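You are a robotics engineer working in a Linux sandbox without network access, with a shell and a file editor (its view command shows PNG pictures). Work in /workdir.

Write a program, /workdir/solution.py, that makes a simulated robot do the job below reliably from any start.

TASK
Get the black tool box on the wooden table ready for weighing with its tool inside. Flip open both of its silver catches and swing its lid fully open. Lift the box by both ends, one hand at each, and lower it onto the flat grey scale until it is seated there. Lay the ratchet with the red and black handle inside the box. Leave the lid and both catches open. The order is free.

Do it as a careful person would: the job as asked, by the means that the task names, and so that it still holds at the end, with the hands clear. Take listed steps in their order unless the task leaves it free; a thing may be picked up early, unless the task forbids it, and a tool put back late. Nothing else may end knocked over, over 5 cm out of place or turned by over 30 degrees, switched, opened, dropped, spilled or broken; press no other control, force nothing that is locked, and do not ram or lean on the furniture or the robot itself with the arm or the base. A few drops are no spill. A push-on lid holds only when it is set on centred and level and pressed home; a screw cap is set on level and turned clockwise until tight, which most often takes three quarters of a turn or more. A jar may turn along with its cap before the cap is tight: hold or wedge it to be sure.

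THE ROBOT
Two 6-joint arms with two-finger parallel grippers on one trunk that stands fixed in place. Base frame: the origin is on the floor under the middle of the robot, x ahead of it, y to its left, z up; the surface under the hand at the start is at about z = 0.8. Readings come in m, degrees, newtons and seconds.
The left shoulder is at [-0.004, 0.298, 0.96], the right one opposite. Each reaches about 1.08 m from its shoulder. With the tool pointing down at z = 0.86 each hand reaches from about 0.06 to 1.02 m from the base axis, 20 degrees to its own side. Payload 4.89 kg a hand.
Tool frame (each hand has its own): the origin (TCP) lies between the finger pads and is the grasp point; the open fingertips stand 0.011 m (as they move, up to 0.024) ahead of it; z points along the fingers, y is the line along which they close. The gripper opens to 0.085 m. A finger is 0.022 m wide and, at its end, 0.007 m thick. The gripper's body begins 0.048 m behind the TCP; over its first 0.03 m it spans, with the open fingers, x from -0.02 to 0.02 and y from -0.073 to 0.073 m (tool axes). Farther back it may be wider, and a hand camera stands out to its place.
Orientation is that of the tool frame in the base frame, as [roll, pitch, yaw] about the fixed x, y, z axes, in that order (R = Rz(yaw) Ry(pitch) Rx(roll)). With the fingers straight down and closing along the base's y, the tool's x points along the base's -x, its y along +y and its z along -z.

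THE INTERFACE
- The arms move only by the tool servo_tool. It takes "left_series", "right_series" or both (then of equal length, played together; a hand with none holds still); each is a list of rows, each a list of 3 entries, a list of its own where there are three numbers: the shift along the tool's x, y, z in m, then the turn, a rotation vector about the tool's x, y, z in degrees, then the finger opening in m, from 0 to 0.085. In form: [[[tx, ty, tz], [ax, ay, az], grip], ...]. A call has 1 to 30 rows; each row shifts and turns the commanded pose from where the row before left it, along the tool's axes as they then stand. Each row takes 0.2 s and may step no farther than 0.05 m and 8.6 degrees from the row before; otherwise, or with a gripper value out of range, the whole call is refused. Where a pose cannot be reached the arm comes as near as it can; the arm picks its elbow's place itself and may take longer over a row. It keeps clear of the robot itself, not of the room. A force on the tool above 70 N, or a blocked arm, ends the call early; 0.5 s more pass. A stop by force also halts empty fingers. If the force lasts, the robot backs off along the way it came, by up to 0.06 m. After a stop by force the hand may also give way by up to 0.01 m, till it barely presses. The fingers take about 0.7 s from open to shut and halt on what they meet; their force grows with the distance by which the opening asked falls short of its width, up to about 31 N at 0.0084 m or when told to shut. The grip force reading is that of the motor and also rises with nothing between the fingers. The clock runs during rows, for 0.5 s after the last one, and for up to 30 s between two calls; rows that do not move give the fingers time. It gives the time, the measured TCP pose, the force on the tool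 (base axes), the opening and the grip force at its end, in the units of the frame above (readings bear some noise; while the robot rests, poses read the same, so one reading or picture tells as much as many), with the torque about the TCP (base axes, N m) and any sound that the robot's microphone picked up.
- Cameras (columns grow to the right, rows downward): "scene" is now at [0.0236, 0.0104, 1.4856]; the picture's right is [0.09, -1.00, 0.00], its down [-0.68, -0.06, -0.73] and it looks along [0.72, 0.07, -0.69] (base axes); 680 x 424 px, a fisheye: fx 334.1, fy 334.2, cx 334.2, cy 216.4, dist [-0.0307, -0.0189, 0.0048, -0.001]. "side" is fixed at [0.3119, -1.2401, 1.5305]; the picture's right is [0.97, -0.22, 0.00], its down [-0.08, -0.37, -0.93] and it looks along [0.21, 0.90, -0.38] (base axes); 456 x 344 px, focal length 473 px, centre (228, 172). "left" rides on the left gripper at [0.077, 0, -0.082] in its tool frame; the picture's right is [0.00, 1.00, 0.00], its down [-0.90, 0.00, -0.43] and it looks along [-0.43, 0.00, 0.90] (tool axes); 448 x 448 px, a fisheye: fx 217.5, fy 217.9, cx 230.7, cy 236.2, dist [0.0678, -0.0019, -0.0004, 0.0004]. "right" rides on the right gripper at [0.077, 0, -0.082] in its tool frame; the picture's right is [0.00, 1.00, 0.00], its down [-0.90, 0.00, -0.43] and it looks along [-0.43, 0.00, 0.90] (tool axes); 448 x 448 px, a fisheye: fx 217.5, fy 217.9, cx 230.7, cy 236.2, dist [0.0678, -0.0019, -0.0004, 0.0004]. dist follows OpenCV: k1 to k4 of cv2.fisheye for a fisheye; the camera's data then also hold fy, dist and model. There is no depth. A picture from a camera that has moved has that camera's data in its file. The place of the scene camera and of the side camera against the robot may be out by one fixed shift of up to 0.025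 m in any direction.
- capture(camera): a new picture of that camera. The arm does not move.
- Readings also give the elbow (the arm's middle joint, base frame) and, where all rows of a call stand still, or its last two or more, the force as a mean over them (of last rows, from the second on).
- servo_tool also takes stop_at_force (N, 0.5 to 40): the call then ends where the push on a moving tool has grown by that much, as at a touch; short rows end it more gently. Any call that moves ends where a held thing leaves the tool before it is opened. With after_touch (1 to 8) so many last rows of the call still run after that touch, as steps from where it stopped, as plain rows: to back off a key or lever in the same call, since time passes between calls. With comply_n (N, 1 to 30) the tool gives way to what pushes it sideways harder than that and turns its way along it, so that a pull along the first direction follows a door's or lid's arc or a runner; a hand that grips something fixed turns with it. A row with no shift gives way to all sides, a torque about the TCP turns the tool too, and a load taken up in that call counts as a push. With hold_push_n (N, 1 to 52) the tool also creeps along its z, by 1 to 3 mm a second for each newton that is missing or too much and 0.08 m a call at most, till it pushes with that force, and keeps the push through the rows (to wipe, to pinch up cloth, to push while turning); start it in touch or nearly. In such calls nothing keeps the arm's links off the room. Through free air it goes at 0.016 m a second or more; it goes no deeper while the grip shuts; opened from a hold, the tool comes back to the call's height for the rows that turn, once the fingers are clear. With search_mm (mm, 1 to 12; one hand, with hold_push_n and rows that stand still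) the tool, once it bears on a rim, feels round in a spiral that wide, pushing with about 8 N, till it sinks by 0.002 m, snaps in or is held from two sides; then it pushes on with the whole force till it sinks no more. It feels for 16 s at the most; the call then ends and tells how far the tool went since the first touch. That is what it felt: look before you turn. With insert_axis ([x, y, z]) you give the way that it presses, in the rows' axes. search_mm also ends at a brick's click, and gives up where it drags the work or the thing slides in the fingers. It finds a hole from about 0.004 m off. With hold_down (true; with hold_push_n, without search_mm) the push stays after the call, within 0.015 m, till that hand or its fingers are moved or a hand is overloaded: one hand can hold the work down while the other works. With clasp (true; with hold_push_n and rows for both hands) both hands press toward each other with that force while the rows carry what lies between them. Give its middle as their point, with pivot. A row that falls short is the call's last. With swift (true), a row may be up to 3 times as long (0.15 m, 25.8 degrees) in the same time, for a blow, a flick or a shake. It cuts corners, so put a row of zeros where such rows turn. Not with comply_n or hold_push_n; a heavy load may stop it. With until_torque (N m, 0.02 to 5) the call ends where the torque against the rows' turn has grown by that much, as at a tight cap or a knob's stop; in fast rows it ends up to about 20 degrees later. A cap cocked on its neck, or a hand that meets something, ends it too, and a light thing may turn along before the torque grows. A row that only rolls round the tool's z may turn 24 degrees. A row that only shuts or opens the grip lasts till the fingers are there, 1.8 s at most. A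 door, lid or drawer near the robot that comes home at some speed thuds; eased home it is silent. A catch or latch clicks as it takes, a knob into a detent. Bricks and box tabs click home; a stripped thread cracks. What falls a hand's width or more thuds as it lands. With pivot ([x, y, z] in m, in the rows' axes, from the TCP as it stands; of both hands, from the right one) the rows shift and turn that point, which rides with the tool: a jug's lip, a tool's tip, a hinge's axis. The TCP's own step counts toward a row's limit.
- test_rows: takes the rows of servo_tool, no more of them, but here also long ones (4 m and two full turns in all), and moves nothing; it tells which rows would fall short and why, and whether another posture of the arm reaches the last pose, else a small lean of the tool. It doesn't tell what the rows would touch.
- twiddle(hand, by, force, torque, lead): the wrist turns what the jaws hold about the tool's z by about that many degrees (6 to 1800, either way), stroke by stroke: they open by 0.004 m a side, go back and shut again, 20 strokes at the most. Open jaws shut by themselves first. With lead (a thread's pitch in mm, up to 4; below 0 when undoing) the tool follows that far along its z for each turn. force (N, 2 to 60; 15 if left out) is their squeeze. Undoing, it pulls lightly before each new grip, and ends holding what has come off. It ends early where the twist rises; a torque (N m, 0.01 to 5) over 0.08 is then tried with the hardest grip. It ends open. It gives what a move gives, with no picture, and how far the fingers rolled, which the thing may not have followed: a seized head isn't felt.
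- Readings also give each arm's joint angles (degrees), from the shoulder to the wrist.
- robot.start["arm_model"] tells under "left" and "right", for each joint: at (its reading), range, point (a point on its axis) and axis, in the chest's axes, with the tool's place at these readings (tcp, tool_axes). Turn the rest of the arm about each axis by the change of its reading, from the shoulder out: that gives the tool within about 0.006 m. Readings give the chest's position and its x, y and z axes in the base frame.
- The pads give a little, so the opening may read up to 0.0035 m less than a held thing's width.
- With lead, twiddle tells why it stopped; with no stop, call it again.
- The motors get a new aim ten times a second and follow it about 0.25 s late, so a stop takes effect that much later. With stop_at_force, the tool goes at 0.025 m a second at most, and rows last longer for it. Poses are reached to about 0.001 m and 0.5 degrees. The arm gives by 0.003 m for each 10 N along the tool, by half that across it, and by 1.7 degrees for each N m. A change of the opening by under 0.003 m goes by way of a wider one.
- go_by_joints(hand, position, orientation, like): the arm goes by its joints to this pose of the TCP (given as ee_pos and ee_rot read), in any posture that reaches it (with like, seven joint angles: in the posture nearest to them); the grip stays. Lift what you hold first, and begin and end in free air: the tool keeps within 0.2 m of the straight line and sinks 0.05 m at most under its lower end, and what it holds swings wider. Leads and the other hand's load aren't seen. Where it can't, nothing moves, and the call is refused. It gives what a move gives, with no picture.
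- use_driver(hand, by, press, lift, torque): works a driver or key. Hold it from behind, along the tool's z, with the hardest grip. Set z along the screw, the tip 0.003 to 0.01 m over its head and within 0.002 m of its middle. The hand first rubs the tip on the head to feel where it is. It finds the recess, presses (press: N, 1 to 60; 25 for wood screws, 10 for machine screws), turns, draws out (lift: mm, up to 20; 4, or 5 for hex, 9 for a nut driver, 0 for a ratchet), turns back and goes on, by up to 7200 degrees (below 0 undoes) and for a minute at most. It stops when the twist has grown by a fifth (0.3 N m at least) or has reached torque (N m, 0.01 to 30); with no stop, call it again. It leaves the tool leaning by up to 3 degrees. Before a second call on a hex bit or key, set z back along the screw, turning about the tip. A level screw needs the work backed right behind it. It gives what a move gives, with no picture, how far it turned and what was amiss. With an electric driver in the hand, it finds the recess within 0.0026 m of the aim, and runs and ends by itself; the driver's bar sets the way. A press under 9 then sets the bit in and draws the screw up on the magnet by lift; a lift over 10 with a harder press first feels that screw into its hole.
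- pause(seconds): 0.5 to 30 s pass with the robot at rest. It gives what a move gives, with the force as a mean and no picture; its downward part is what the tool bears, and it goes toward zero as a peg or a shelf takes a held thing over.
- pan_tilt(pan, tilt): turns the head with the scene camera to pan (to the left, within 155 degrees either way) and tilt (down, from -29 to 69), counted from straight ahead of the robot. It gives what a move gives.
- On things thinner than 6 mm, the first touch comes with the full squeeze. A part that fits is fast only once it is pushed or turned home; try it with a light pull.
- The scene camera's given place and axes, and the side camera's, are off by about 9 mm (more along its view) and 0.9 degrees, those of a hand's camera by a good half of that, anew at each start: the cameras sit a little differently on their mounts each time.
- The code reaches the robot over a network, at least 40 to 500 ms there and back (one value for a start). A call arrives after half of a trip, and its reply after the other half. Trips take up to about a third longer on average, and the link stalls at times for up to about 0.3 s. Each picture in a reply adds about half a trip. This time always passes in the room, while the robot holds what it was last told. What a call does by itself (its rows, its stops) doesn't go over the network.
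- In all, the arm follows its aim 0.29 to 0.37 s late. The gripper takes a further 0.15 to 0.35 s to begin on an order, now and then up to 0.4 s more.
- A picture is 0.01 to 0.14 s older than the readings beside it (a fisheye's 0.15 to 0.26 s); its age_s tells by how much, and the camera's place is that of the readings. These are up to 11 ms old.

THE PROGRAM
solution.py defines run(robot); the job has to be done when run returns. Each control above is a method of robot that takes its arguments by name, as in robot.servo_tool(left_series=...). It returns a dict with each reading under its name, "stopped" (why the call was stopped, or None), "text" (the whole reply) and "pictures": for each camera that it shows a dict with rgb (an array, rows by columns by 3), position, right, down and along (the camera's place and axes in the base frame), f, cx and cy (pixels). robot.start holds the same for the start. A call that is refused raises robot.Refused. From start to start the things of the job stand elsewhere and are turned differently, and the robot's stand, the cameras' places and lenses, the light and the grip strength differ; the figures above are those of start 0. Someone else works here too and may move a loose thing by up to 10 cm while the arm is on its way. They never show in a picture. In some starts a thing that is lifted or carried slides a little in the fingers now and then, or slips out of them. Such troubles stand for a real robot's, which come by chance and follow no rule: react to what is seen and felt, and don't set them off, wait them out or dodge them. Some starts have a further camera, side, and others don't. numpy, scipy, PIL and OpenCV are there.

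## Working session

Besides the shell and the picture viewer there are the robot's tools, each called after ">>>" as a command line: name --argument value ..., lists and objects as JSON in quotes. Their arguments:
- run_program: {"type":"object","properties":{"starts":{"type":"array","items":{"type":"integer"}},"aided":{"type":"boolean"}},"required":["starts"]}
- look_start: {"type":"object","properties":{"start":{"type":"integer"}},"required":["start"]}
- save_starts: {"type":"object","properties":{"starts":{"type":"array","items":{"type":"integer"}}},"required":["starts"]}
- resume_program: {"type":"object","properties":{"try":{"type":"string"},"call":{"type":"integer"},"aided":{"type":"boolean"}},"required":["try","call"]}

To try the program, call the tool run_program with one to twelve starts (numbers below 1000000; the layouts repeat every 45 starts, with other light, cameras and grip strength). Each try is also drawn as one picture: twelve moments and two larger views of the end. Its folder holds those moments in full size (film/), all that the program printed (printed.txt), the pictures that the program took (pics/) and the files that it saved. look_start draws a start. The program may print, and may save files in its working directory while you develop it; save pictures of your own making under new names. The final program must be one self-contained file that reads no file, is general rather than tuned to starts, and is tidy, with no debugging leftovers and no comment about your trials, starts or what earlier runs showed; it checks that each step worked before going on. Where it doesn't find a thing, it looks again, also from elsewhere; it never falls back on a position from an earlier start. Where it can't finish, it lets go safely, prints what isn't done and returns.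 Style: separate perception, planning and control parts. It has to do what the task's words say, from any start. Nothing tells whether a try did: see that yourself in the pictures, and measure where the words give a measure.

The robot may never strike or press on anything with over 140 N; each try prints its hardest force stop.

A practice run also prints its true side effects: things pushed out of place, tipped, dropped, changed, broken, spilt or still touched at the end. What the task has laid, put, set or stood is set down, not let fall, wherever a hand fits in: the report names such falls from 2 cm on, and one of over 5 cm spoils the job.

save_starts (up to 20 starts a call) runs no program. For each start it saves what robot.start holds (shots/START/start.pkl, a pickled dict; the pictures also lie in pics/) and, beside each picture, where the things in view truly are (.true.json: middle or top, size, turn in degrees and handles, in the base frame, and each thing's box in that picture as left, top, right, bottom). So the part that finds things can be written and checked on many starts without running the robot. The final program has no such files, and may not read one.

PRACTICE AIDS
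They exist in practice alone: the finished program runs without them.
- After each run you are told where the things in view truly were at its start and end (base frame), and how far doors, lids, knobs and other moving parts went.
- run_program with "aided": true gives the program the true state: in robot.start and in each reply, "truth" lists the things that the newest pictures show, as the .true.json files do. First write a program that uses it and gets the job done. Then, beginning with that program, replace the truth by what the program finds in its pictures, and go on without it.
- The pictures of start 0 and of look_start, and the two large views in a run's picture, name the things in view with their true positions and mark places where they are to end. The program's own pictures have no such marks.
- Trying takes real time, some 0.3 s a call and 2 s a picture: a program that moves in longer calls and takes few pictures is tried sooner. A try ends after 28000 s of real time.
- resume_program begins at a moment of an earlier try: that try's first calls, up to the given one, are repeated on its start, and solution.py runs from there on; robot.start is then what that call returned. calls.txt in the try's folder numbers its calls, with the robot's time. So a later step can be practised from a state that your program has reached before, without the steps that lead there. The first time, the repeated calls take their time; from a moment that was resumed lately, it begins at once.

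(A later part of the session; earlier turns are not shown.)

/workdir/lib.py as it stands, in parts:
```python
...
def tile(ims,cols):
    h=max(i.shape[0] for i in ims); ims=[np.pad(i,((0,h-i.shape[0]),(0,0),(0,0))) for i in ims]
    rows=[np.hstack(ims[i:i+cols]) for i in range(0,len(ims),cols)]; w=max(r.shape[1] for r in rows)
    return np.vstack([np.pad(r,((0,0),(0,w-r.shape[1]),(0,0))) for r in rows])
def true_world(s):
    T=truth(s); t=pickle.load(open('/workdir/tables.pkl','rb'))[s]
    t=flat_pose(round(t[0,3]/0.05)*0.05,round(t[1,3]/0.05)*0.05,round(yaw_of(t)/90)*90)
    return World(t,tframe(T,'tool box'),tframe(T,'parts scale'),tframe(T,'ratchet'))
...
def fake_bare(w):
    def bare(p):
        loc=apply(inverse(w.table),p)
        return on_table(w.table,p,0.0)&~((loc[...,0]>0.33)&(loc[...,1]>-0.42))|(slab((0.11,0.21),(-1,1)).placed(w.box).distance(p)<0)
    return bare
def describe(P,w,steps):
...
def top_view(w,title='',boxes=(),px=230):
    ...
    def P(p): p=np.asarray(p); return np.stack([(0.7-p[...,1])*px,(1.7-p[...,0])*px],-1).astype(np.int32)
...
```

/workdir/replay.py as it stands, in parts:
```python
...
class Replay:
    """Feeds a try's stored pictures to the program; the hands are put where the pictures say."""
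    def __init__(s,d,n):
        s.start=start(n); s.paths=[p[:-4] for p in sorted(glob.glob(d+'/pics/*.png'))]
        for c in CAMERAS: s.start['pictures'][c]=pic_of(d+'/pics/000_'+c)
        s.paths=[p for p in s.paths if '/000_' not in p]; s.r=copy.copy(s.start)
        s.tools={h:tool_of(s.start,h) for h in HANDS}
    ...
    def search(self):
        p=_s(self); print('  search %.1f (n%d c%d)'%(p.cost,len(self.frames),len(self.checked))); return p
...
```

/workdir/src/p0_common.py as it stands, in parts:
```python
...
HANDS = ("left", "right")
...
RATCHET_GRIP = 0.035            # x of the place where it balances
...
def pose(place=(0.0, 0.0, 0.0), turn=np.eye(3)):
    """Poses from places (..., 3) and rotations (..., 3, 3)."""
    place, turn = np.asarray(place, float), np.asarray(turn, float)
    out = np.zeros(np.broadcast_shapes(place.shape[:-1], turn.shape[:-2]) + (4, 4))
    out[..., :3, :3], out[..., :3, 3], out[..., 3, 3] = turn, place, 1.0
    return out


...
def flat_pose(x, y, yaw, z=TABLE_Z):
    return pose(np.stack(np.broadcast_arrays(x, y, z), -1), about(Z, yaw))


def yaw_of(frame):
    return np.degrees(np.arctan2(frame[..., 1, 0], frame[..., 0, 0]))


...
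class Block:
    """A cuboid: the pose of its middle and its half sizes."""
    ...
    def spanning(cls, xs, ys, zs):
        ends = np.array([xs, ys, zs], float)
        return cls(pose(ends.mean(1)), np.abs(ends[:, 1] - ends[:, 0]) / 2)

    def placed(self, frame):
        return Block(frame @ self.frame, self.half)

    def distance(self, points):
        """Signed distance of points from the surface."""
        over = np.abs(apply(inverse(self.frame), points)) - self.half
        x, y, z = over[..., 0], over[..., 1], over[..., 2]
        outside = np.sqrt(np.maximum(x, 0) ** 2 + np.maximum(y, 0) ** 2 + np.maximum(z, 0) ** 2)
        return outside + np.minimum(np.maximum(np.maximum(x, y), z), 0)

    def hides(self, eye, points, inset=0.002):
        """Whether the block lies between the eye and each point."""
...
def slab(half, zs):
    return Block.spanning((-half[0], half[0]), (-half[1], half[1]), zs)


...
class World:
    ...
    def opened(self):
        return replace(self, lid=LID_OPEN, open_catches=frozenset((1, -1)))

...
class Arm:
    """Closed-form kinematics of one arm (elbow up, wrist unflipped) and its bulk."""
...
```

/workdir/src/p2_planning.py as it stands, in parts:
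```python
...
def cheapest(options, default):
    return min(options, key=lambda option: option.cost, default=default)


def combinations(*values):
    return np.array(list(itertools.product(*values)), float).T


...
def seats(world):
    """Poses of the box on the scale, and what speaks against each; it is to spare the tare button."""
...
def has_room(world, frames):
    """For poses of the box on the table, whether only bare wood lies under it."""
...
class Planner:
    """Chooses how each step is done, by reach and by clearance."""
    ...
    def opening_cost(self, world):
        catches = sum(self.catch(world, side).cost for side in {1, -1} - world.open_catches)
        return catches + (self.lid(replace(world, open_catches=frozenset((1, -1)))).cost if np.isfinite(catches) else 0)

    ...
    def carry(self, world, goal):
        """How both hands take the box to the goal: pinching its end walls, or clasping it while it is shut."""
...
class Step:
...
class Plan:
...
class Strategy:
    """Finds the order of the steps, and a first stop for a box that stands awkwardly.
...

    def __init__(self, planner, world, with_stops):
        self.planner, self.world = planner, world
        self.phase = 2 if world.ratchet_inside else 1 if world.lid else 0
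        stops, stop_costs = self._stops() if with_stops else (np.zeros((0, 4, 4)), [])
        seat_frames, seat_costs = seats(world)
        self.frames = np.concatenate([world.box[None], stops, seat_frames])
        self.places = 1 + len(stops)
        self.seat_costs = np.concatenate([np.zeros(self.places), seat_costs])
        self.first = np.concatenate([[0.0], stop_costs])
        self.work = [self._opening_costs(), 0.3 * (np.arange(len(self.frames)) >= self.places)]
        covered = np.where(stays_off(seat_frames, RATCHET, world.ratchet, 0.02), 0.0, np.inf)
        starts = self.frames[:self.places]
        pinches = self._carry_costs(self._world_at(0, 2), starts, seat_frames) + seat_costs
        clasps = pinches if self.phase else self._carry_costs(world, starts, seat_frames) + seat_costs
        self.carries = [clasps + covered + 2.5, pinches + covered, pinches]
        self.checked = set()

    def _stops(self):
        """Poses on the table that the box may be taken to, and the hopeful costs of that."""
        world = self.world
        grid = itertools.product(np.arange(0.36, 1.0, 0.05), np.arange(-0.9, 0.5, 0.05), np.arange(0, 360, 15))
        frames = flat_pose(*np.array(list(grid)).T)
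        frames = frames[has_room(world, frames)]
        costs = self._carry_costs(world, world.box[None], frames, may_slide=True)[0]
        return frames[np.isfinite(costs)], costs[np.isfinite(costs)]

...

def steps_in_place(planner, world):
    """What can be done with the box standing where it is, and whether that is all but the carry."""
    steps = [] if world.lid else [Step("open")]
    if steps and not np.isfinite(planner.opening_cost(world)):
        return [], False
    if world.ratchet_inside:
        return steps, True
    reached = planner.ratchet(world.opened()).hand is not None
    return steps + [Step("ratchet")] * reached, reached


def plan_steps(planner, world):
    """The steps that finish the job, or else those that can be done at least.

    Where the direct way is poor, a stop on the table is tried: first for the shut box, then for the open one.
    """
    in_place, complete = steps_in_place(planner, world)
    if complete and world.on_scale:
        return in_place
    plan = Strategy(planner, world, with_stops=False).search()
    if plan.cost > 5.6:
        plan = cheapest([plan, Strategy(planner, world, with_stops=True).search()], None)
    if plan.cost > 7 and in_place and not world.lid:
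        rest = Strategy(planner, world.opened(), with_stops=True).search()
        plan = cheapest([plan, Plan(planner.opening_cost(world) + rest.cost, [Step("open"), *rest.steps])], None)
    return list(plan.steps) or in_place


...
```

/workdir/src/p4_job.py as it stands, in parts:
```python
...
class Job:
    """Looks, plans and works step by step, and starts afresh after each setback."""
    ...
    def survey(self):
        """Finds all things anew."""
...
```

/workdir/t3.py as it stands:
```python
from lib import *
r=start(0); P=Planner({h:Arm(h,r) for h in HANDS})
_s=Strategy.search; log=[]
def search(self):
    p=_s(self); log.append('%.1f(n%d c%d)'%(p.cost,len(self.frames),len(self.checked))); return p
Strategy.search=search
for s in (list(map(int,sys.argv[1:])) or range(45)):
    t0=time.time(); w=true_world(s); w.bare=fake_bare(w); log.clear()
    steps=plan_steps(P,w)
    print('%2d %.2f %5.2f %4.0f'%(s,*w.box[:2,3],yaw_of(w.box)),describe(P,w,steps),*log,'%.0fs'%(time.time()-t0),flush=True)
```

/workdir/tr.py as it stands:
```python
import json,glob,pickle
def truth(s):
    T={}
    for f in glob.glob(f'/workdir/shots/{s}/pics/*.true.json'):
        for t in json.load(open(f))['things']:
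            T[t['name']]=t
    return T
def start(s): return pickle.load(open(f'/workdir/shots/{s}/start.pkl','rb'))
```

```bash
cd /workdir && cat > /tmp/r1.py <<'EOF'
import sys; sys.path.insert(0,'/workdir')
from replay import *
job=Job(Replay('runs/024_start107',107)); job.survey(); w=job.world; P=job.planner
_c=Strategy._check
import collections
cnt=collections.Counter()
def chk(self,phase,node,goal):
    r=_c(self,phase,node,goal)
    f=lambda n:'(%.2f,%.2f,%.0f)'%(*self.frames[n][:2,3],yaw_of(self.frames[n])) if n is not None else '-'
    print(phase,f(node),f(goal),'ok' if r else 'FAIL',end='; '); return r
Strategy._check=chk
S=Strategy(P,w,True); print([ '(%.2f,%.2f,%.0f)'%(*f[:2,3],yaw_of(f)) for f in S.frames[:S.places]]); S.search()
EOF
python3 /tmp/r1.py
```

```text
   /004_left off by 0.002
   /008_left off by 0.003
   012_right off by 0.006
   015_right off by 0.005
   /020_left off by 0.002
   021_right off by 0.002
['(0.92,-0.11,76)', '(0.81,-0.20,90)', '(0.86,-0.20,90)', '(0.86,-0.15,60)', '(0.86,-0.15,75)', '(0.86,-0.15,90)', '(0.86,-0.15,105)', '(0.86,-0.10,60)', '(0.86,-0.10,75)', '(0.86,-0.10,90)', '(0.86,-0.10,105)', '(0.86,-0.05,75)', '(0.86,-0.05,90)', '(0.91,-0.15,75)', '(0.91,-0.10,60)', '(0.91,-0.10,75)', '(0.91,-0.10,90)', '(0.91,-0.05,90)']
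2 (0.86,-0.15,60) (0.92,0.21,-25) FAIL; 1 (0.92,0.21,-25) - ok; 1 (0.86,-0.15,60) (0.92,0.21,-25) FAIL; 2 (0.86,-0.10,60) (0.92,0.21,-25) FAIL; 2 (0.86,-0.15,60) (0.92,0.21,-33) FAIL; 1 (0.92,0.21,-33) - ok; 1 (0.86,-0.15,60) (0.92,0.21,-33) FAIL; 2 (0.86,-0.10,60) (0.92,0.21,-33) FAIL; 1 (0.86,-0.10,60) (0.92,0.21,-33) FAIL; 2 (0.86,-0.15,60) (0.91,0.21,-18) FAIL; 2 (0.81,-0.20,90) (0.92,0.21,-25) FAIL; 1 (0.91,0.21,-18) - ok; 1 (0.86,-0.15,60) (0.91,0.21,-18) FAIL; 2 (0.86,-0.15,60) (0.93,0.21,-40) FAIL; 2 (0.86,-0.10,60) (0.91,0.21,-18) FAIL; 1 (0.93,0.21,-40) - ok; 1 (0.86,-0.15,60) (0.93,0.21,-40) FAIL; 2 (0.86,-0.10,60) (0.93,0.21,-40) FAIL; 2 (0.81,-0.20,90) (0.91,0.21,-18) FAIL; 1 (0.86,-0.10,60) (0.93,0.21,-40) FAIL; 2 (0.86,-0.15,60) (0.93,0.21,-47) FAIL; 1 (0.86,-0.10,60) (0.91,0.21,-18) FAIL; 1 (0.81,-0.20,90) (0.92,0.21,-25) FAIL; 2 (0.86,-0.10,60) (0.93,0.21,-47) FAIL; 1 (0.81,-0.20,90) (0.91,0.21,-18) FAIL; 1 (0.86,-0.10,60) (0.92,0.21,-25) FAIL; 2 (0.86,-0.10,75) (0.91,0.21,-18) FAIL; 2 (0.86,-0.10,60) (0.93,0.21,-55) FAIL; 2 (0.86,-0.15,75) (0.91,0.21,-18) FAIL; 2 (0.81,-0.20,90) (0.92,0.21,-33) FAIL; 1 (0.86,-0.10,75) (0.91,0.21,-18) FAIL; 2 (0.86,-0.10,75) (0.92,0.21,-25) FAIL; 1 (0.81,-0.20,90) (0.92,0.21,-33) FAIL; 1 (0.86,-0.15,75) (0.91,0.21,-18) FAIL; 2 (0.86,-0.15,75) (0.92,0.21,-25) FAIL; 1 (0.86,-0.10,75) (0.92,0.21,-25) FAIL; 1 (0.86,-0.15,75) (0.92,0.21,-25) FAIL; 2 (0.86,-0.10,60) (0.93,0.20,5) FAIL; 1 (0.93,0.20,5) - ok; 1 (0.86,-0.10,60) (0.93,0.20,5) FAIL; 2 (0.86,-0.15,60) (0.93,0.20,5) FAIL; 1 (0.86,-0.15,60) (0.93,0.20,5) FAIL; 2 (0.86,-0.15,60) (0.93,0.20,-3) FAIL; 2 (0.86,-0.10,60) (0.93,0.20,-3) FAIL; 1 (0.93,0.20,-3) - ok; 1 (0.86,-0.15,60) (0.93,0.20,-3) FAIL; 2 (0.81,-0.20,90) (0.93,0.20,-3) FAIL; 2 (0.81,-0.20,90) (0.93,0.20,5)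 FAIL; 1 (0.86,-0.10,60) (0.93,0.20,-3) FAIL; 1 (0.93,0.20,-47) - ok; 1 (0.86,-0.15,60) (0.93,0.20,-47) FAIL; 1 (0.81,-0.20,90) (0.93,0.20,5) FAIL; 2 (0.81,-0.20,90) (0.93,0.20,-10) FAIL; 2 (0.86,-0.10,75) (0.93,0.20,5) FAIL; 1 (0.81,-0.20,90) (0.93,0.20,-3) FAIL; 1 (0.86,-0.10,60) (0.93,0.20,-47) FAIL; 2 (0.81,-0.20,90) (0.93,0.20,-18) FAIL; 2 (0.86,-0.15,60) (0.93,0.20,-18) FAIL; 2 (0.86,-0.15,60) (0.93,0.20,-47) FAIL; 2 (0.86,-0.15,60) (0.93,0.20,-25) FAIL; 1 (0.93,0.20,-18) - ok; 1 (0.81,-0.20,90) (0.93,0.20,-18) FAIL; 1 (0.86,-0.10,75) (0.93,0.20,5) FAIL; 2 (0.86,-0.10,60) (0.93,0.20,-47) FAIL; 2 (0.86,-0.15,75) (0.93,0.20,5) FAIL; 2 (0.81,-0.20,90) (0.93,0.20,-25) FAIL; 2 (0.86,-0.10,60) (0.93,0.20,-18) FAIL; 1 (0.93,0.20,-40) - ok; 1 (0.86,-0.10,60) (0.93,0.20,-40) FAIL; 1 (0.86,-0.15,60) (0.93,0.20,-18) FAIL; 1 (0.93,0.20,-10) - ok; 1 (0.81,-0.20,90) (0.93,0.20,-10) FAIL; 1 (0.86,-0.15,60) (0.93,0.20,-40) FAIL; 2 (0.86,-0.10,60) (0.93,0.20,-25) FAIL; 1 (0.86,-0.10,60) (0.93,0.20,-18) FAIL; 1 (0.93,0.20,-25) - ok; 1 (0.81,-0.20,90) (0.93,0.20,-25) FAIL; 1 (0.86,-0.15,75) (0.93,0.20,5) FAIL; 2 (0.86,-0.15,60) (0.93,0.20,-10) FAIL; 2 (0.86,-0.10,60) (0.93,0.20,-40) FAIL; 2 (0.86,-0.15,60) (0.93,0.20,-40) FAIL; 2 (0.86,-0.10,75) (0.93,0.20,-3) FAIL; 1 (0.86,-0.15,60) (0.93,0.20,-25) FAIL; 2 (0.86,-0.10,60) (0.93,0.20,-10) FAIL; 1 (0.86,-0.10,60) (0.93,0.20,-25) FAIL; 1 (0.86,-0.10,75) (0.93,0.20,-3) FAIL; 1 (0.86,-0.15,60) (0.93,0.20,-10) FAIL; 2 (0.86,-0.15,60) (0.93,0.20,-33) FAIL; 1 (0.86,-0.10,60) (0.93,0.20,-10) FAIL; 1 (0.93,0.20,-33) - ok; 1 (0.86,-0.15,60) (0.93,0.20,-33) FAIL; 2 (0.86,-0.10,60) (0.93,0.20,-33) FAIL; 2 (0.86,-0.15,75) (0.93,0.20,-3) FAIL; 1 (0.86,-0.10,60) (0.93,0.20,-33) FAIL; 2 (0.86,-0.10,75) (0.93,0.20,-10) FAIL; 1 (0.86,-0.15,75) (0.93,0.20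,-3) FAIL; 2 (0.86,-0.10,75) (0.93,0.20,-18) FAIL; 2 (0.86,-0.10,75) (0.93,0.20,-25) FAIL; 1 (0.86,-0.10,75) (0.93,0.20,-18) FAIL; 1 (0.86,-0.10,75) (0.93,0.20,-10) FAIL; 1 (0.86,-0.10,75) (0.93,0.20,-25) FAIL; 2 (0.86,-0.15,75) (0.93,0.20,-10) FAIL; 2 (0.86,-0.15,75) (0.93,0.20,-18) FAIL; 2 (0.86,-0.15,75) (0.93,0.20,-25) FAIL; 1 (0.86,-0.15,75) (0.93,0.20,-25) FAIL; 1 (0.86,-0.15,75) (0.93,0.20,-18) FAIL; 1 (0.86,-0.15,75) (0.93,0.20,-10) FAIL; 
```

View /tmp/bare.png

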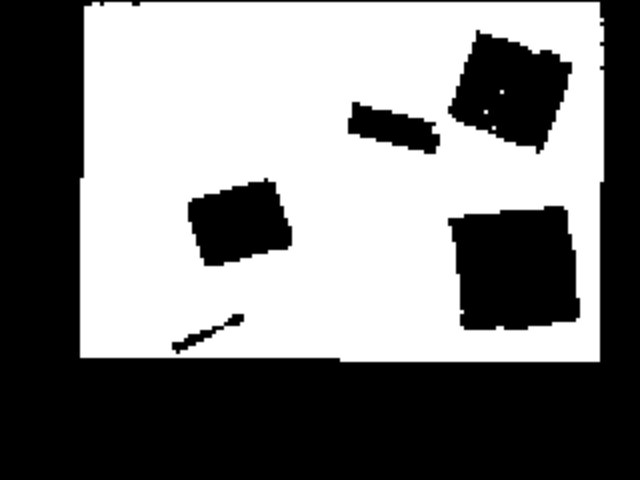

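```bash
cd /workdir && python3 - <<'EOF'
def rep(p,a,b):
    s=open(p).read(); assert s.count(a)==1,(p,a,s.count(a)); open(p,'w').write(s.replace(a,b))
P2='src/p2_planning.py'
rep(P2,'''    def __init__(self, planner, world, with_stops):
''','''    def __init__(self, planner, world, grid=None):
''')
rep(P2,'''        stops, stop_costs = self._stops() if with_stops else (np.zeros((0, 4, 4)), [])
''','''        stops, stop_costs = (np.zeros((0, 4, 4)), []) if grid is None else self._stops(grid)
''')
rep(P2,'''    def _stops(self):
        """Poses on the table that the box may be taken to, and the hopeful costs of that."""
        world = self.world
        grid = itertools.product(np.arange(0.36, 1.0, 0.05), np.arange(-0.9, 0.5, 0.05), np.arange(0, 360, 15))
        frames = flat_pose(*np.array(list(grid)).T)
        frames = frames[has_room(world, frames)]
''','''    def _stops(self, grid):
        """Those poses of the grid that the box may be taken to, and the hopeful costs of that."""
        world = self.world
        frames = grid[has_room(world, grid)]
''')
rep(P2,'''    Where the direct way is poor, a stop on the table is tried: first for the shut box, then for the open one.
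    """''','''    Where the direct way is poor, a stop on the table is tried: first for the shut box, then for the open one.
    If that gives no plan, the stops round the box are searched more finely.
    """''')
rep(P2,'''    plan = Strategy(planner, world, with_stops=False).search()
    if plan.cost > 5.6:
        plan = cheapest([plan, Strategy(planner, world, with_stops=True).search()], None)
    if plan.cost > 7 and in_place and not world.lid:
        rest = Strategy(planner, world.opened(), with_stops=True).search()
        plan = cheapest([plan, Plan(planner.opening_cost(world) + rest.cost, [Step("open"), *rest.steps])], None)
    return list(plan.steps) or in_place
''','''    plan = Strategy(planner, world).search()
    for grid, bound in ((coarse_stops(), 5.6), (fine_stops(world.box), 100.0)):
        if plan.cost > bound:
            plan = cheapest([plan, Strategy(planner, world, grid).search()], None)
        if plan.cost > bound + 1.4 and in_place and not world.lid:
            rest = Strategy(planner, world.opened(), grid).search()
            plan = cheapest([plan, Plan(planner.opening_cost(world) + rest.cost, [Step("open"), *rest.steps])], None)
    return list(plan.steps) or in_place
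''')
rep(P2,'''def steps_in_place(planner, world):''','''def coarse_stops():
    return flat_pose(*combinations(np.arange(0.36, 1.0, 0.05), np.arange(-0.9, 0.5, 0.05), np.arange(0, 360, 15)))


def fine_stops(box):
    dx, dy, turn = combinations(np.arange(-0.24, 0.07, 0.02), np.arange(-0.2, 0.21, 0.02), np.arange(-90, 91, 7.5))
    return flat_pose(box[0, 3] + dx, box[1, 3] + dy, yaw_of(box) + turn)


def steps_in_place(planner, world):''')
EOF
grep -n with_stops src/* *.py | grep -v solution; python3 replay.py runs/024_start107 107 2>&1 | sed -n 7,14p
cat > t19.py <<'EOF'
from lib import *
# plans under perception noise
r=start(0); P=Planner({h:Arm(h,r) for h in HANDS}); rng=np.random.default_rng(int(sys.argv[1])); N=int(sys.argv[2])
_s=Strategy.search; log=[]
def search(self):
    p=_s(self); log.append('%.1f(n%d c%d)'%(p.cost,len(self.frames),len(self.checked))); return p
Strategy.search=search
def jit(f,d,a): return flat_pose(f[0,3]+rng.normal()*d,f[1,3]+rng.normal()*d,yaw_of(f)+rng.normal()*a)
def noisy_bare(w):
    fb=fake_bare(w)
    def bare(p):
        p=np.round(p/0.01)*0.01
        behind=Block.spanning((-0.1,0.1),(-0.2,0.2),(0,0.163)).placed(w.box).hides(np.array([0.02,0.01,1.486]),np.concatenate([p[...,:2],0*p[...,:1]+0.801],-1))&(slab((0.135,0.235),(-1,1)).placed(w.box).distance(p)>0)
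        return fb(p)&~behind&(slab((0.095,0.12),(-1,1)).placed(w.scale).distance(p)>0)
    return bare
for s in map(int,sys.argv[3:]):
  for k in range(N):
    t0=time.time(); w=true_world(s); w=replace(w,table=jit(w.table,0.003,0.2),box=jit(w.box,0.002,0.4),scale=jit(w.scale,0.004,2.5),ratchet=jit(w.ratchet,0.005,1)); w.bare=noisy_bare(w); log.clear()
    steps=plan_steps(P,w); ok=any(st.onto_scale for st in steps)
    print('%2d'%s,'ok  ' if ok else 'NONE',describe(P,w,steps),*log,'%.0fs'%(time.time()-t0),flush=True)
EOF
(python3 t19.py 1 8 17 > /tmp/a.txt &  python3 t19.py 2 8 8 > /tmp/b.txt; wait; cat /tmp/a.txt /tmp/b.txt | cut -c1-260)
```

```text
box   0.4  -0.3  -0.2 scale   2.1   2.4  -3.5 rat   2.4  -7.7   0.2 table   0.9  -1.6  -0.0
  search inf (n63 c0)
  search inf (n80 c107)
  search inf (n63 c0)
  search 13.7 (n314 c63)
SLIDE[6.7 L-21,-28R18,-0→0.80,-0.05,23] open[0.0 0.0 1.1@103] rat[0.2] pinch[3.0 L20,10R20,10→S 0.91,0.21,-18]
true table
  search inf (n63 c0)
17 ok   SLIDE[6.3 L-21,-28R18,-0→0.81,-0.10,30] open[0.0 0.0 0.9@103] rat[0.4] pinch[2.1 L20,0R20,10→S 0.91,0.20,-13] inf(n63 c0) 11.2(n80 c16) inf(n63 c0) 4s
17 ok   SLIDE[6.3 L-21,-28R18,-0→0.81,-0.10,30] open[0.0 0.0 0.9@103] pinch[2.3 L20,10R20,10→S 0.91,0.20,-14] rat[1.5] inf(n63 c0) 13.3(n88 c45) inf(n63 c0) 5s
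17 ok   SLIDE[6.3 L-21,-28R18,-0→0.81,-0.10,30] open[0.0 0.0 0.9@103] rat[0.4] pinch[3.2 L20,10R20,10→S 0.92,0.20,-15] inf(n63 c0) 11.7(n86 c21) inf(n63 c0) 3s
17 ok   SLIDE[8.6 L-19,-59R18,-0→0.81,-0.15,15] open[0.0 0.0 0.9@103] rat[0.5] pinch[2.2 L20,10R20,10→S 0.91,0.20,-14] inf(n63 c0) 15.5(n88 c77) inf(n63 c0) 7s
17 ok   SLIDE[6.3 L-21,-28R18,-0→0.81,-0.10,30] open[0.0 0.0 0.9@103] rat[0.4] pinch[2.6 L20,0R20,10→S 0.92,0.20,-12] inf(n63 c0) 11.3(n80 c17) inf(n63 c0) 4s
17 ok   SLIDE[6.3 L-21,-28R18,-0→0.81,-0.10,30] open[0.0 0.0 0.9@103] rat[0.4] pinch[3.1 L20,10R20,10→S 0.91,0.21,-18] inf(n63 c0) 11.5(n81 c17) inf(n63 c0) 4s
17 ok   SLIDE[6.3 L-21,-28R18,-0→0.81,-0.10,30] open[0.0 0.0 0.9@103] pinch[2.6 L20,0R20,10→S 0.91,0.20,-12] rat[1.5] inf(n63 c0) 14.1(n84 c50) inf(n63 c0) 5s
17 ok   SLIDE[6.3 L-21,-28R18,-0→0.81,-0.10,30] open[0.0 0.0 0.9@103] rat[0.4] pinch[2.6 L20,10R20,10→S 0.92,0.20,-14] inf(n63 c0) 11.2(n81 c16) inf(n63 c0) 3s
 8 ok   SLIDE[6.3 L-32,-26R18,-0→0.86,-0.05,45] clasp[4.8 L15,-28R45,10→S 0.96,0.18,6] open[0.0 0.2 3.7@86] rat[1.5] inf(n63 c0) 31.1(n79 c44) inf(n63 c0) 4s
 8 ok   SLIDE[6.3 L-32,-26R18,-0→0.86,-0.05,45] clasp[5.0 L30,-28R45,10→S 0.96,0.17,0] open[0.0 0.1 3.7@86] rat[1.9] inf(n63 c0) 31.3(n79 c38) inf(n63 c0) 3s
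 8 ok   SLIDE[6.3 L-21,-28R18,-0→0.80,-0.04,32] open[0.0 0.0 1.3@103] rat[0.2] pinch[6.2 L30,-20R30,20→S 0.96,0.18,-7] inf(n63 c0) inf(n79 c31) inf(n63 c0) 27.6(n268 c79) 7s
 8 ok   SLIDE[6.3 L-32,-26R18,-0→0.81,-0.03,33] clasp[3.2 L-0,-28R60,28→S 0.96,0.17,19] open[0.0 0.3 3.8@86] rat[1.3] inf(n63 c0) inf(n80 c27) inf(n63 c0) 29.3(n256 c103) 6s
 8 ok   SLIDE[6.3 L-32,-26R18,-0→0.86,-0.05,45] clasp[4.8 L15,-28R45,10→S 0.96,0.18,4] open[0.0 0.1 3.6@86] rat[1.6] inf(n63 c0) 31.5(n81 c51) inf(n63 c0) 3s
 8 ok   SLIDE[6.2 L-19,-14R18,-0→0.83,-0.05,40] clasp[2.7 L15,-28R45,28→S 0.95,0.17,1] open[0.0 0.1 3.2@86] rat[1.6] inf(n63 c0) inf(n76 c35) inf(n63 c0) 29.0(n229 c93) 5s
 8 ok   SLIDE[6.3 L-32,-26R18,-0→0.86,-0.05,45] clasp[5.0 L30,-28R45,10→S 0.96,0.18,-3] open[0.0 0.1 3.4@86] rat[2.5] inf(n63 c0) 32.2(n82 c49) inf(n63 c0) 3s
 8 NONE open[0.0 1.5 1.2@103] rat[1.5] inf(n63 c0) inf(n78 c33) inf(n63 c0) inf(n261 c312) inf(n63 c0) 9s
```

```bash
cd /workdir && python3 - <<'EOF'
def rep(p,a,b):
    s=open(p).read(); assert s.count(a)==1,(p,a,s.count(a)); open(p,'w').write(s.replace(a,b))
P2='src/p2_planning.py'
rep(P2,'''    for grid, bound in ((coarse_stops(), 5.6), (fine_stops(world.box), 100.0)):
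        if plan.cost > bound:
            plan = cheapest([plan, Strategy(planner, world, grid).search()], None)
        if plan.cost > bound + 1.4 and in_place and not world.lid:
''','''    for grid, poor, very_poor in ((coarse_stops(), 5.6, 7.0), (fine_stops(world.box), 20.0, 100.0)):
        if plan.cost > poor:
            plan = cheapest([plan, Strategy(planner, world, grid).search()], None)
        if plan.cost > very_poor and in_place and not world.lid:
''')
rep(P2,"If that gives no plan, the stops round the box are searched more finely.","If that gives no fair plan, the stops round the box are searched more finely.")
EOF
(python3 t19.py 3 3 $(seq 0 2 44) > /tmp/a.txt &  python3 t19.py 4 3 $(seq 1 2 43) > /tmp/b.txt; wait; cat /tmp/a.txt /tmp/b.txt | grep NONE | cut -c1-220; cat /tmp/a.txt /tmp/b.txt | awk '{print $NF}' | sort -n | tail -3)
```

```text
Still running in the background as job /tmp/bash_jobs.1000/b5cc73af986e (pid 8242).
```

```bash
cd /workdir; wc -l /tmp/a.txt /tmp/b.txt; cat /tmp/a.txt /tmp/b.txt | grep NONE | cut -c1-220; cat /tmp/a.txt /tmp/b.txt | awk '{print $1, $NF}' | sort -k2 -n | tail -8; top -bn1 | head -12; tail -n 2 /tmp/a.txt /tmp/b.txt | cut -c1-250
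```

```text
   69 /tmp/a.txt
   65 /tmp/b.txt
  134 total
 8 NONE open[0.0 1.8 1.2@103] rat[2.2] inf(n63 c0) inf(n79 c34) inf(n63 c0) inf(n275 c323) inf(n63 c0) 10s
18 NONE  inf(n63 c0) inf(n85 c0) inf(n319 c0) 3s
18 NONE  inf(n63 c0) inf(n86 c0) inf(n344 c0) 4s
18 NONE  inf(n63 c0) inf(n87 c0) inf(n318 c0) 3s
36 NONE open[0.4 0.0 1.6@103] rat[0.2] inf(n63 c0) inf(n63 c0) inf(n63 c0) inf(n63 c0) inf(n63 c0) 5s
36 NONE open[0.4 0.0 1.8@103] rat[0.3] inf(n63 c0) inf(n63 c0) inf(n63 c0) inf(n63 c0) inf(n63 c0) 5s
36 NONE open[0.4 0.0 1.9@95] rat[0.2] inf(n63 c0) inf(n63 c0) inf(n63 c0) inf(n63 c0) inf(n63 c0) 5s
 7 NONE open[0.0 0.0 0.9@103] rat[0.0] inf(n63 c6) inf(n213 c416) inf(n265 c295) inf(n235 c412) inf(n237 c361) 70s
 7 NONE open[0.0 0.0 0.9@103] rat[0.0] inf(n63 c6) inf(n208 c412) inf(n255 c370) inf(n202 c418) inf(n205 c373) 75s
1 50s
1 54s
1 54s
41 67s
41 70s
7 70s
41 74s
7 75s
top - 05:03:46 up 10:52,  0 users,  load average: 1.08, 1.09, 1.08
Tasks: 84 total, 2 running, 82 sleep, 0 d-sleep, 0 stopped, 0 zombie
%Cpu(s): 50.0 us,  2.4 sy,  0.0 ni, 47.6 id,  0.0 wa,  0.0 hi,  0.0 si,  0.0 st 
MiB Mem :   3984.8 total,   3473.3 free,    417.6 used,    326.0 buff/cache     
MiB Swap:      0.0 total,      0.0 free,      0.0 used.   3567.2 avail Mem 

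  PID USER      PR  NI    VIRT    RES    SHR S  %CPU  %MEM     TIME+ COMMAND
 8249 agent     20   0  514348 126320  45212 R  98.1   3.1  19:26.59 python3.13
    1 root      10 -10   67192  14604  10208 S   0.0   0.4   2:36.74 process_a+
    2 root      20   0       0      0      0 S   0.0   0.0   0:00.01 kthreadd
    3 root      20   0       0      0      0 S   0.0   0.0   0:00.00 pool_work+
    4 root       0 -20       0      0      0 I   0.0   0.0   0:00.00 kworker/R+
==> /tmp/a.txt <==
44 ok   SLIDE[8.4 L-28,0R14,-44→0.81,0.10,165] clasp[1.7 L-15,18R-0,-28→S 0.56,-0.01,115] open[0.0 0.0 0.3@103] rat[0.0] inf(n63 c0) 14.2(n67 c12) 2s
44 ok   SLIDE[8.6 L-28,0R19,-59→0.82,0.16,167] clasp[2.4 L0,0R-0,-28→S 0.57,-0.01,123] open[0.0 0.0 0.3@103] rat[0.0] inf(n63 c0) inf(n66 c110) 15.6(n132 c55) 10s

==> /tmp/b.txt <==
43 ok   clasp[5.1 L30,-10R60,28→0.71,0.10,15] open[0.0 0.0 0.4@103] rat[0.0] pinch[1.4 L-10,10R0,0→S 0.57,0.43,-42] inf(n63 c12) 7.5(n388 c113) inf(n63 c0) 19s
43 ok   clasp[5.4 L30,-10R60,28→0.66,0.10,-45] open[0.0 0.0 0.4@103] rat[0.0] pinch[1.5 L-10,0R-10,10→S 0.57,0.43,-51] 20.0(n63 c6) 7.6(n390 c128) inf(n63 c0) 24s
```

```bash
cd /workdir && grep -E "^ ?(7|1|41|8) " /tmp/a.txt /tmp/b.txt | cut -c12-300; python3 t3.py 7 1 41; python3 - <<'EOF'
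from lib import *
ims=[top_view(true_world(s),str(s)) for s in (7,8,18,36,1,41)]
cv2.imwrite('/tmp/tv.png',tile(ims,3))
EOF
```

```text
 8 ok   SLIDE[6.1 L-19,-14R18,-0→0.83,-0.03,40] clasp[3.2 L30,-28R45,28→S 0.96,0.18,-2] open[0.0 0.1 3.5@86] rat[2.2] inf(n63 c0) 31.9(n79 c34) inf(n63 c0) 30.4(n279 c105) 8s
 8 ok   SLIDE[6.1 L-19,-14R18,-0→0.83,-0.03,40] clasp[2.9 L30,-28R45,28→S 0.96,0.18,-0] open[0.0 0.1 3.3@86] rat[1.8] inf(n63 c0) 30.3(n79 c30) inf(n63 c0) 29.2(n276 c98) 7s
 8 NONE open[0.0 1.8 1.2@103] rat[2.2] inf(n63 c0) inf(n79 c34) inf(n63 c0) inf(n275 c323) inf(n63 c0) 10s
 1 ok   SLIDE[7.3 L0,0R18,-0→0.66,0.05,75] open[0.0 0.0 0.8@103] rat[0.0] pinch[1.8 L40,0R30,0→S 0.38,0.22,92] inf(n63 c110) 10.4(n89 c67) inf(n342 c668) 54s
 1 ok   SLIDE[6.7 L0,0R18,-0→0.66,0.05,75] open[0.0 0.0 0.8@103] rat[0.0] pinch[1.8 L40,0R30,0→S 0.38,0.21,95] inf(n63 c118) 9.3(n94 c47) inf(n357 c708) 54s
 1 ok   SLIDE[7.5 L-19,-14R18,-0→0.66,0.05,75] open[0.0 0.0 0.8@103] rat[0.0] pinch[1.8 L40,0R30,0→S 0.38,0.22,100] inf(n63 c139) 10.1(n82 c55) inf(n342 c677) 50s
 7 ok   open[0.0 0.0 0.9@103] pinch[1.0 L0,0R10,0→0.76,0.00,0] rat[0.0] pinch[4.6 L0,10R-20,20→S 0.48,0.43,-71] inf(n63 c5) 7.4(n222 c66) 5.9(n271 c38) 15s
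 7 NONE open[0.0 0.0 0.9@103] rat[0.0] inf(n63 c6) inf(n213 c416) inf(n265 c295) inf(n235 c412) inf(n237 c361) 70s
 7 NONE open[0.0 0.0 0.9@103] rat[0.0] inf(n63 c6) inf(n208 c412) inf(n255 c370) inf(n202 c418) inf(n205 c373) 75s
41 ok   clasp[3.8 L-45,10R-0,-28→0.51,0.00,135] clasp[1.7 L0,18R-0,-28→S 0.29,0.14,151] open[0.0 0.0 0.3@103] rat[0.2] 18.9(n63 c66) 8.9(n206 c244) inf(n164 c581) 74s
41 ok   clasp[3.8 L-45,10R-0,-28→0.56,0.05,150] clasp[1.7 L0,18R-0,-28→S 0.29,0.14,148] open[0.0 0.0 0.3@103] rat[0.2] 19.0(n63 c68) 8.9(n185 c205) inf(n155 c573) 70s
41 ok   clasp[3.8 L-45,10R-0,-28→0.56,0.05,135] clasp[1.6 L0,28R-0,-28→S 0.28,0.14,152] open[0.0 0.0 0.3@103] rat[0.2] 19.0(n63 c47) 8.9(n237 c257) inf(n181 c576) 67s
 7 0.79  0.12    6 open[0.0 0.0 0.9@103] pinch[1.0 L0,0R10,0→0.76,0.05,0] rat[0.0] pinch[4.7 L0,10R-20,20→S 0.48,0.43,-71] inf(n63 c5) 7.5(n501 c63) 5.9(n488 c45) 18s
 1 0.75  0.27   59 SLIDE[7.3 L0,0R18,-0→0.71,0.10,30] open[0.0 0.0 0.4@103] rat[0.0] pinch[1.8 L40,0R20,0→S 0.39,0.22,97] inf(n63 c123) 9.7(n851 c180) inf(n434 c726) 70s
41 0.71  0.07  114 SLIDE[6.0 L-28,0R18,-0→0.66,0.15,30] open[0.0 0.0 0.3@103] rat[0.0] pinch[1.0 L0,0R10,0→S 0.29,0.13,-6] 18.9(n63 c68) 7.8(n1164 c262) inf(n555 c682) 81s
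```

View /tmp/tv.png

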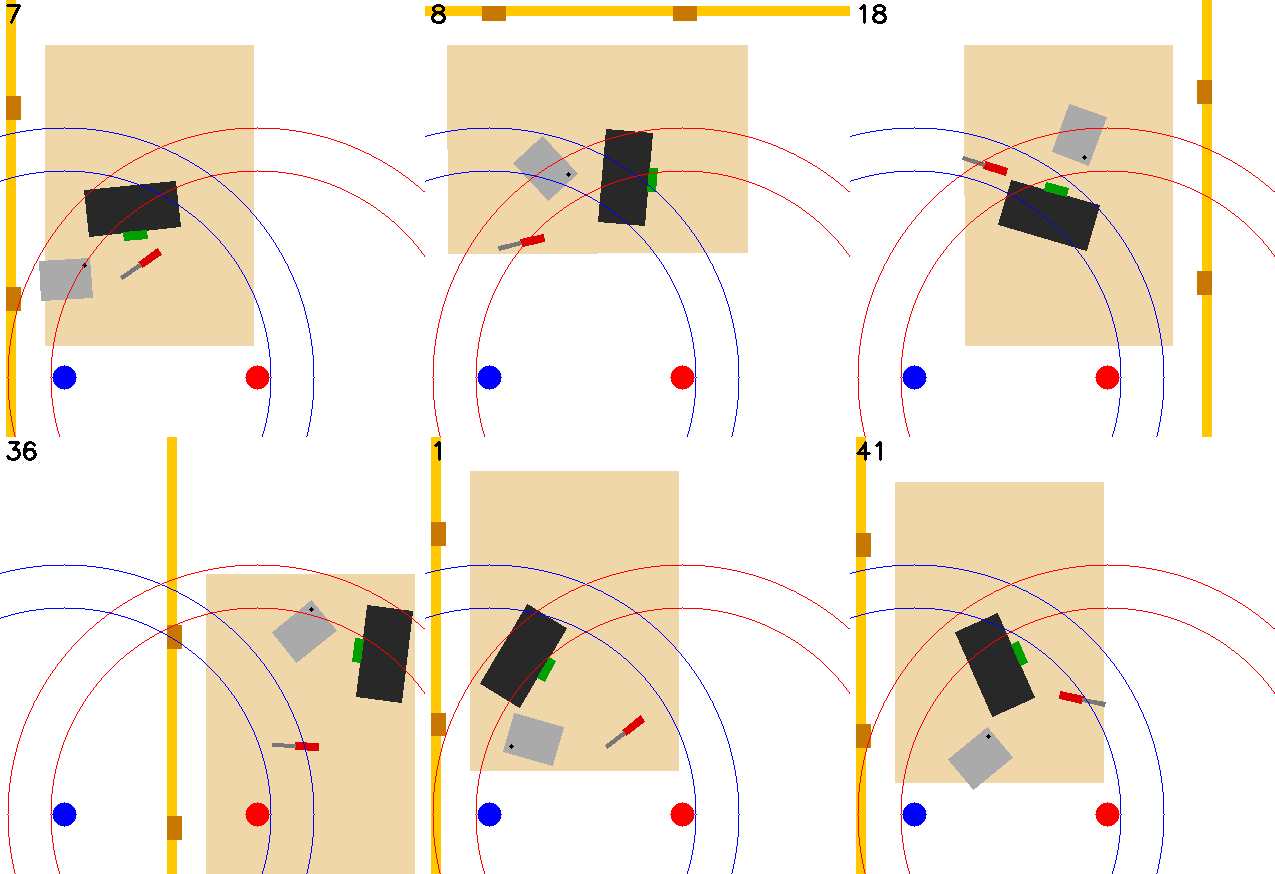

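```bash
cd /workdir && cat > t20.py <<'EOF'
from lib import *
r=start(0); P=Planner({h:Arm(h,r) for h in HANDS})
s=int(sys.argv[1]); w=true_world(s); w.bare=fake_bare(w)
w=replace(w.opened(),ratchet_inside=True)
frames,costs=seats(w)
for shut in (0,1):
  print('shut' if shut else 'open')
  for f,c in zip(frames,costs):
    out=[]
    for dy in (0,-0.02,0.02):
        g=f@pose(dy*Y); w2=replace(w,box=g,ratchet=g@pose(-RATCHET_GRIP*X))
        if shut: w2=replace(w2,lid=0.0,open_catches=frozenset(),ratchet_inside=False,ratchet=true_world(s).ratchet)
        out.append(P.carry(w2,g).cost)
    if np.isfinite(out).any(): print('  %.3f %.3f %4.0f seat %.1f'%(*f[:2,3],yaw_of(f),c),np.round(out,1))
EOF
python3 t20.py 7;  python3 t20.py 8
```

```text
open
  0.480 0.429  -71 seat 0.2 [4.4 4.9 inf]
  0.479 0.425  -63 seat 0.0 [inf 3.3 inf]
  0.483 0.420  -71 seat 12.0 [3.8 4.  3.8]
  0.482 0.419  -63 seat 12.0 [inf 3.3 inf]
shut
  0.482 0.409   56 seat 12.0 [inf 2.9 inf]
  0.483 0.408   71 seat 12.0 [inf 6.1 inf]
open
  0.962 0.180  -40 seat 12.0 [inf 4.2 inf]
  0.962 0.179  -32 seat 12.0 [3.1 2.5 4.4]
  0.962 0.178  -24 seat 12.0 [2.4 2.2 2.6]
  0.961 0.178  -17 seat 12.0 [2.1 2.1 2.4]
  0.961 0.177   -9 seat 12.0 [2.3 2.3 2.2]
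  0.961 0.176   -2 seat 12.0 [3.7 4.1 3.7]
  0.973 0.176  178 seat 12.0 [5.1 5.3 5.4]
shut
  0.962 0.178  -24 seat 12.0 [4.3 3.1 inf]
  0.961 0.178  -17 seat 12.0 [2.5 2.2 2.7]
  0.961 0.177   -9 seat 12.0 [2. 2. 2.]
  0.961 0.176   -2 seat 12.0 [2.1 2.1 2.1]
  0.961 0.175    6 seat 12.0 [2.3 2.2 2.3]
  0.961 0.175   13 seat 12.0 [2.5 2.4 2.6]
  0.972 0.174  156 seat 12.0 [inf inf 4.4]
  0.973 0.174  163 seat 12.0 [2.7 2.7 2.7]
  0.973 0.175  170 seat 12.0 [2.2 2.5 2. ]
  0.973 0.176  178 seat 12.0 [2.1 2.1 2.1]
  0.973 0.177 -174 seat 12.0 [2.3 2.3 2.3]
  0.973 0.177 -167 seat 12.0 [2.7 2.7 2.7]
```

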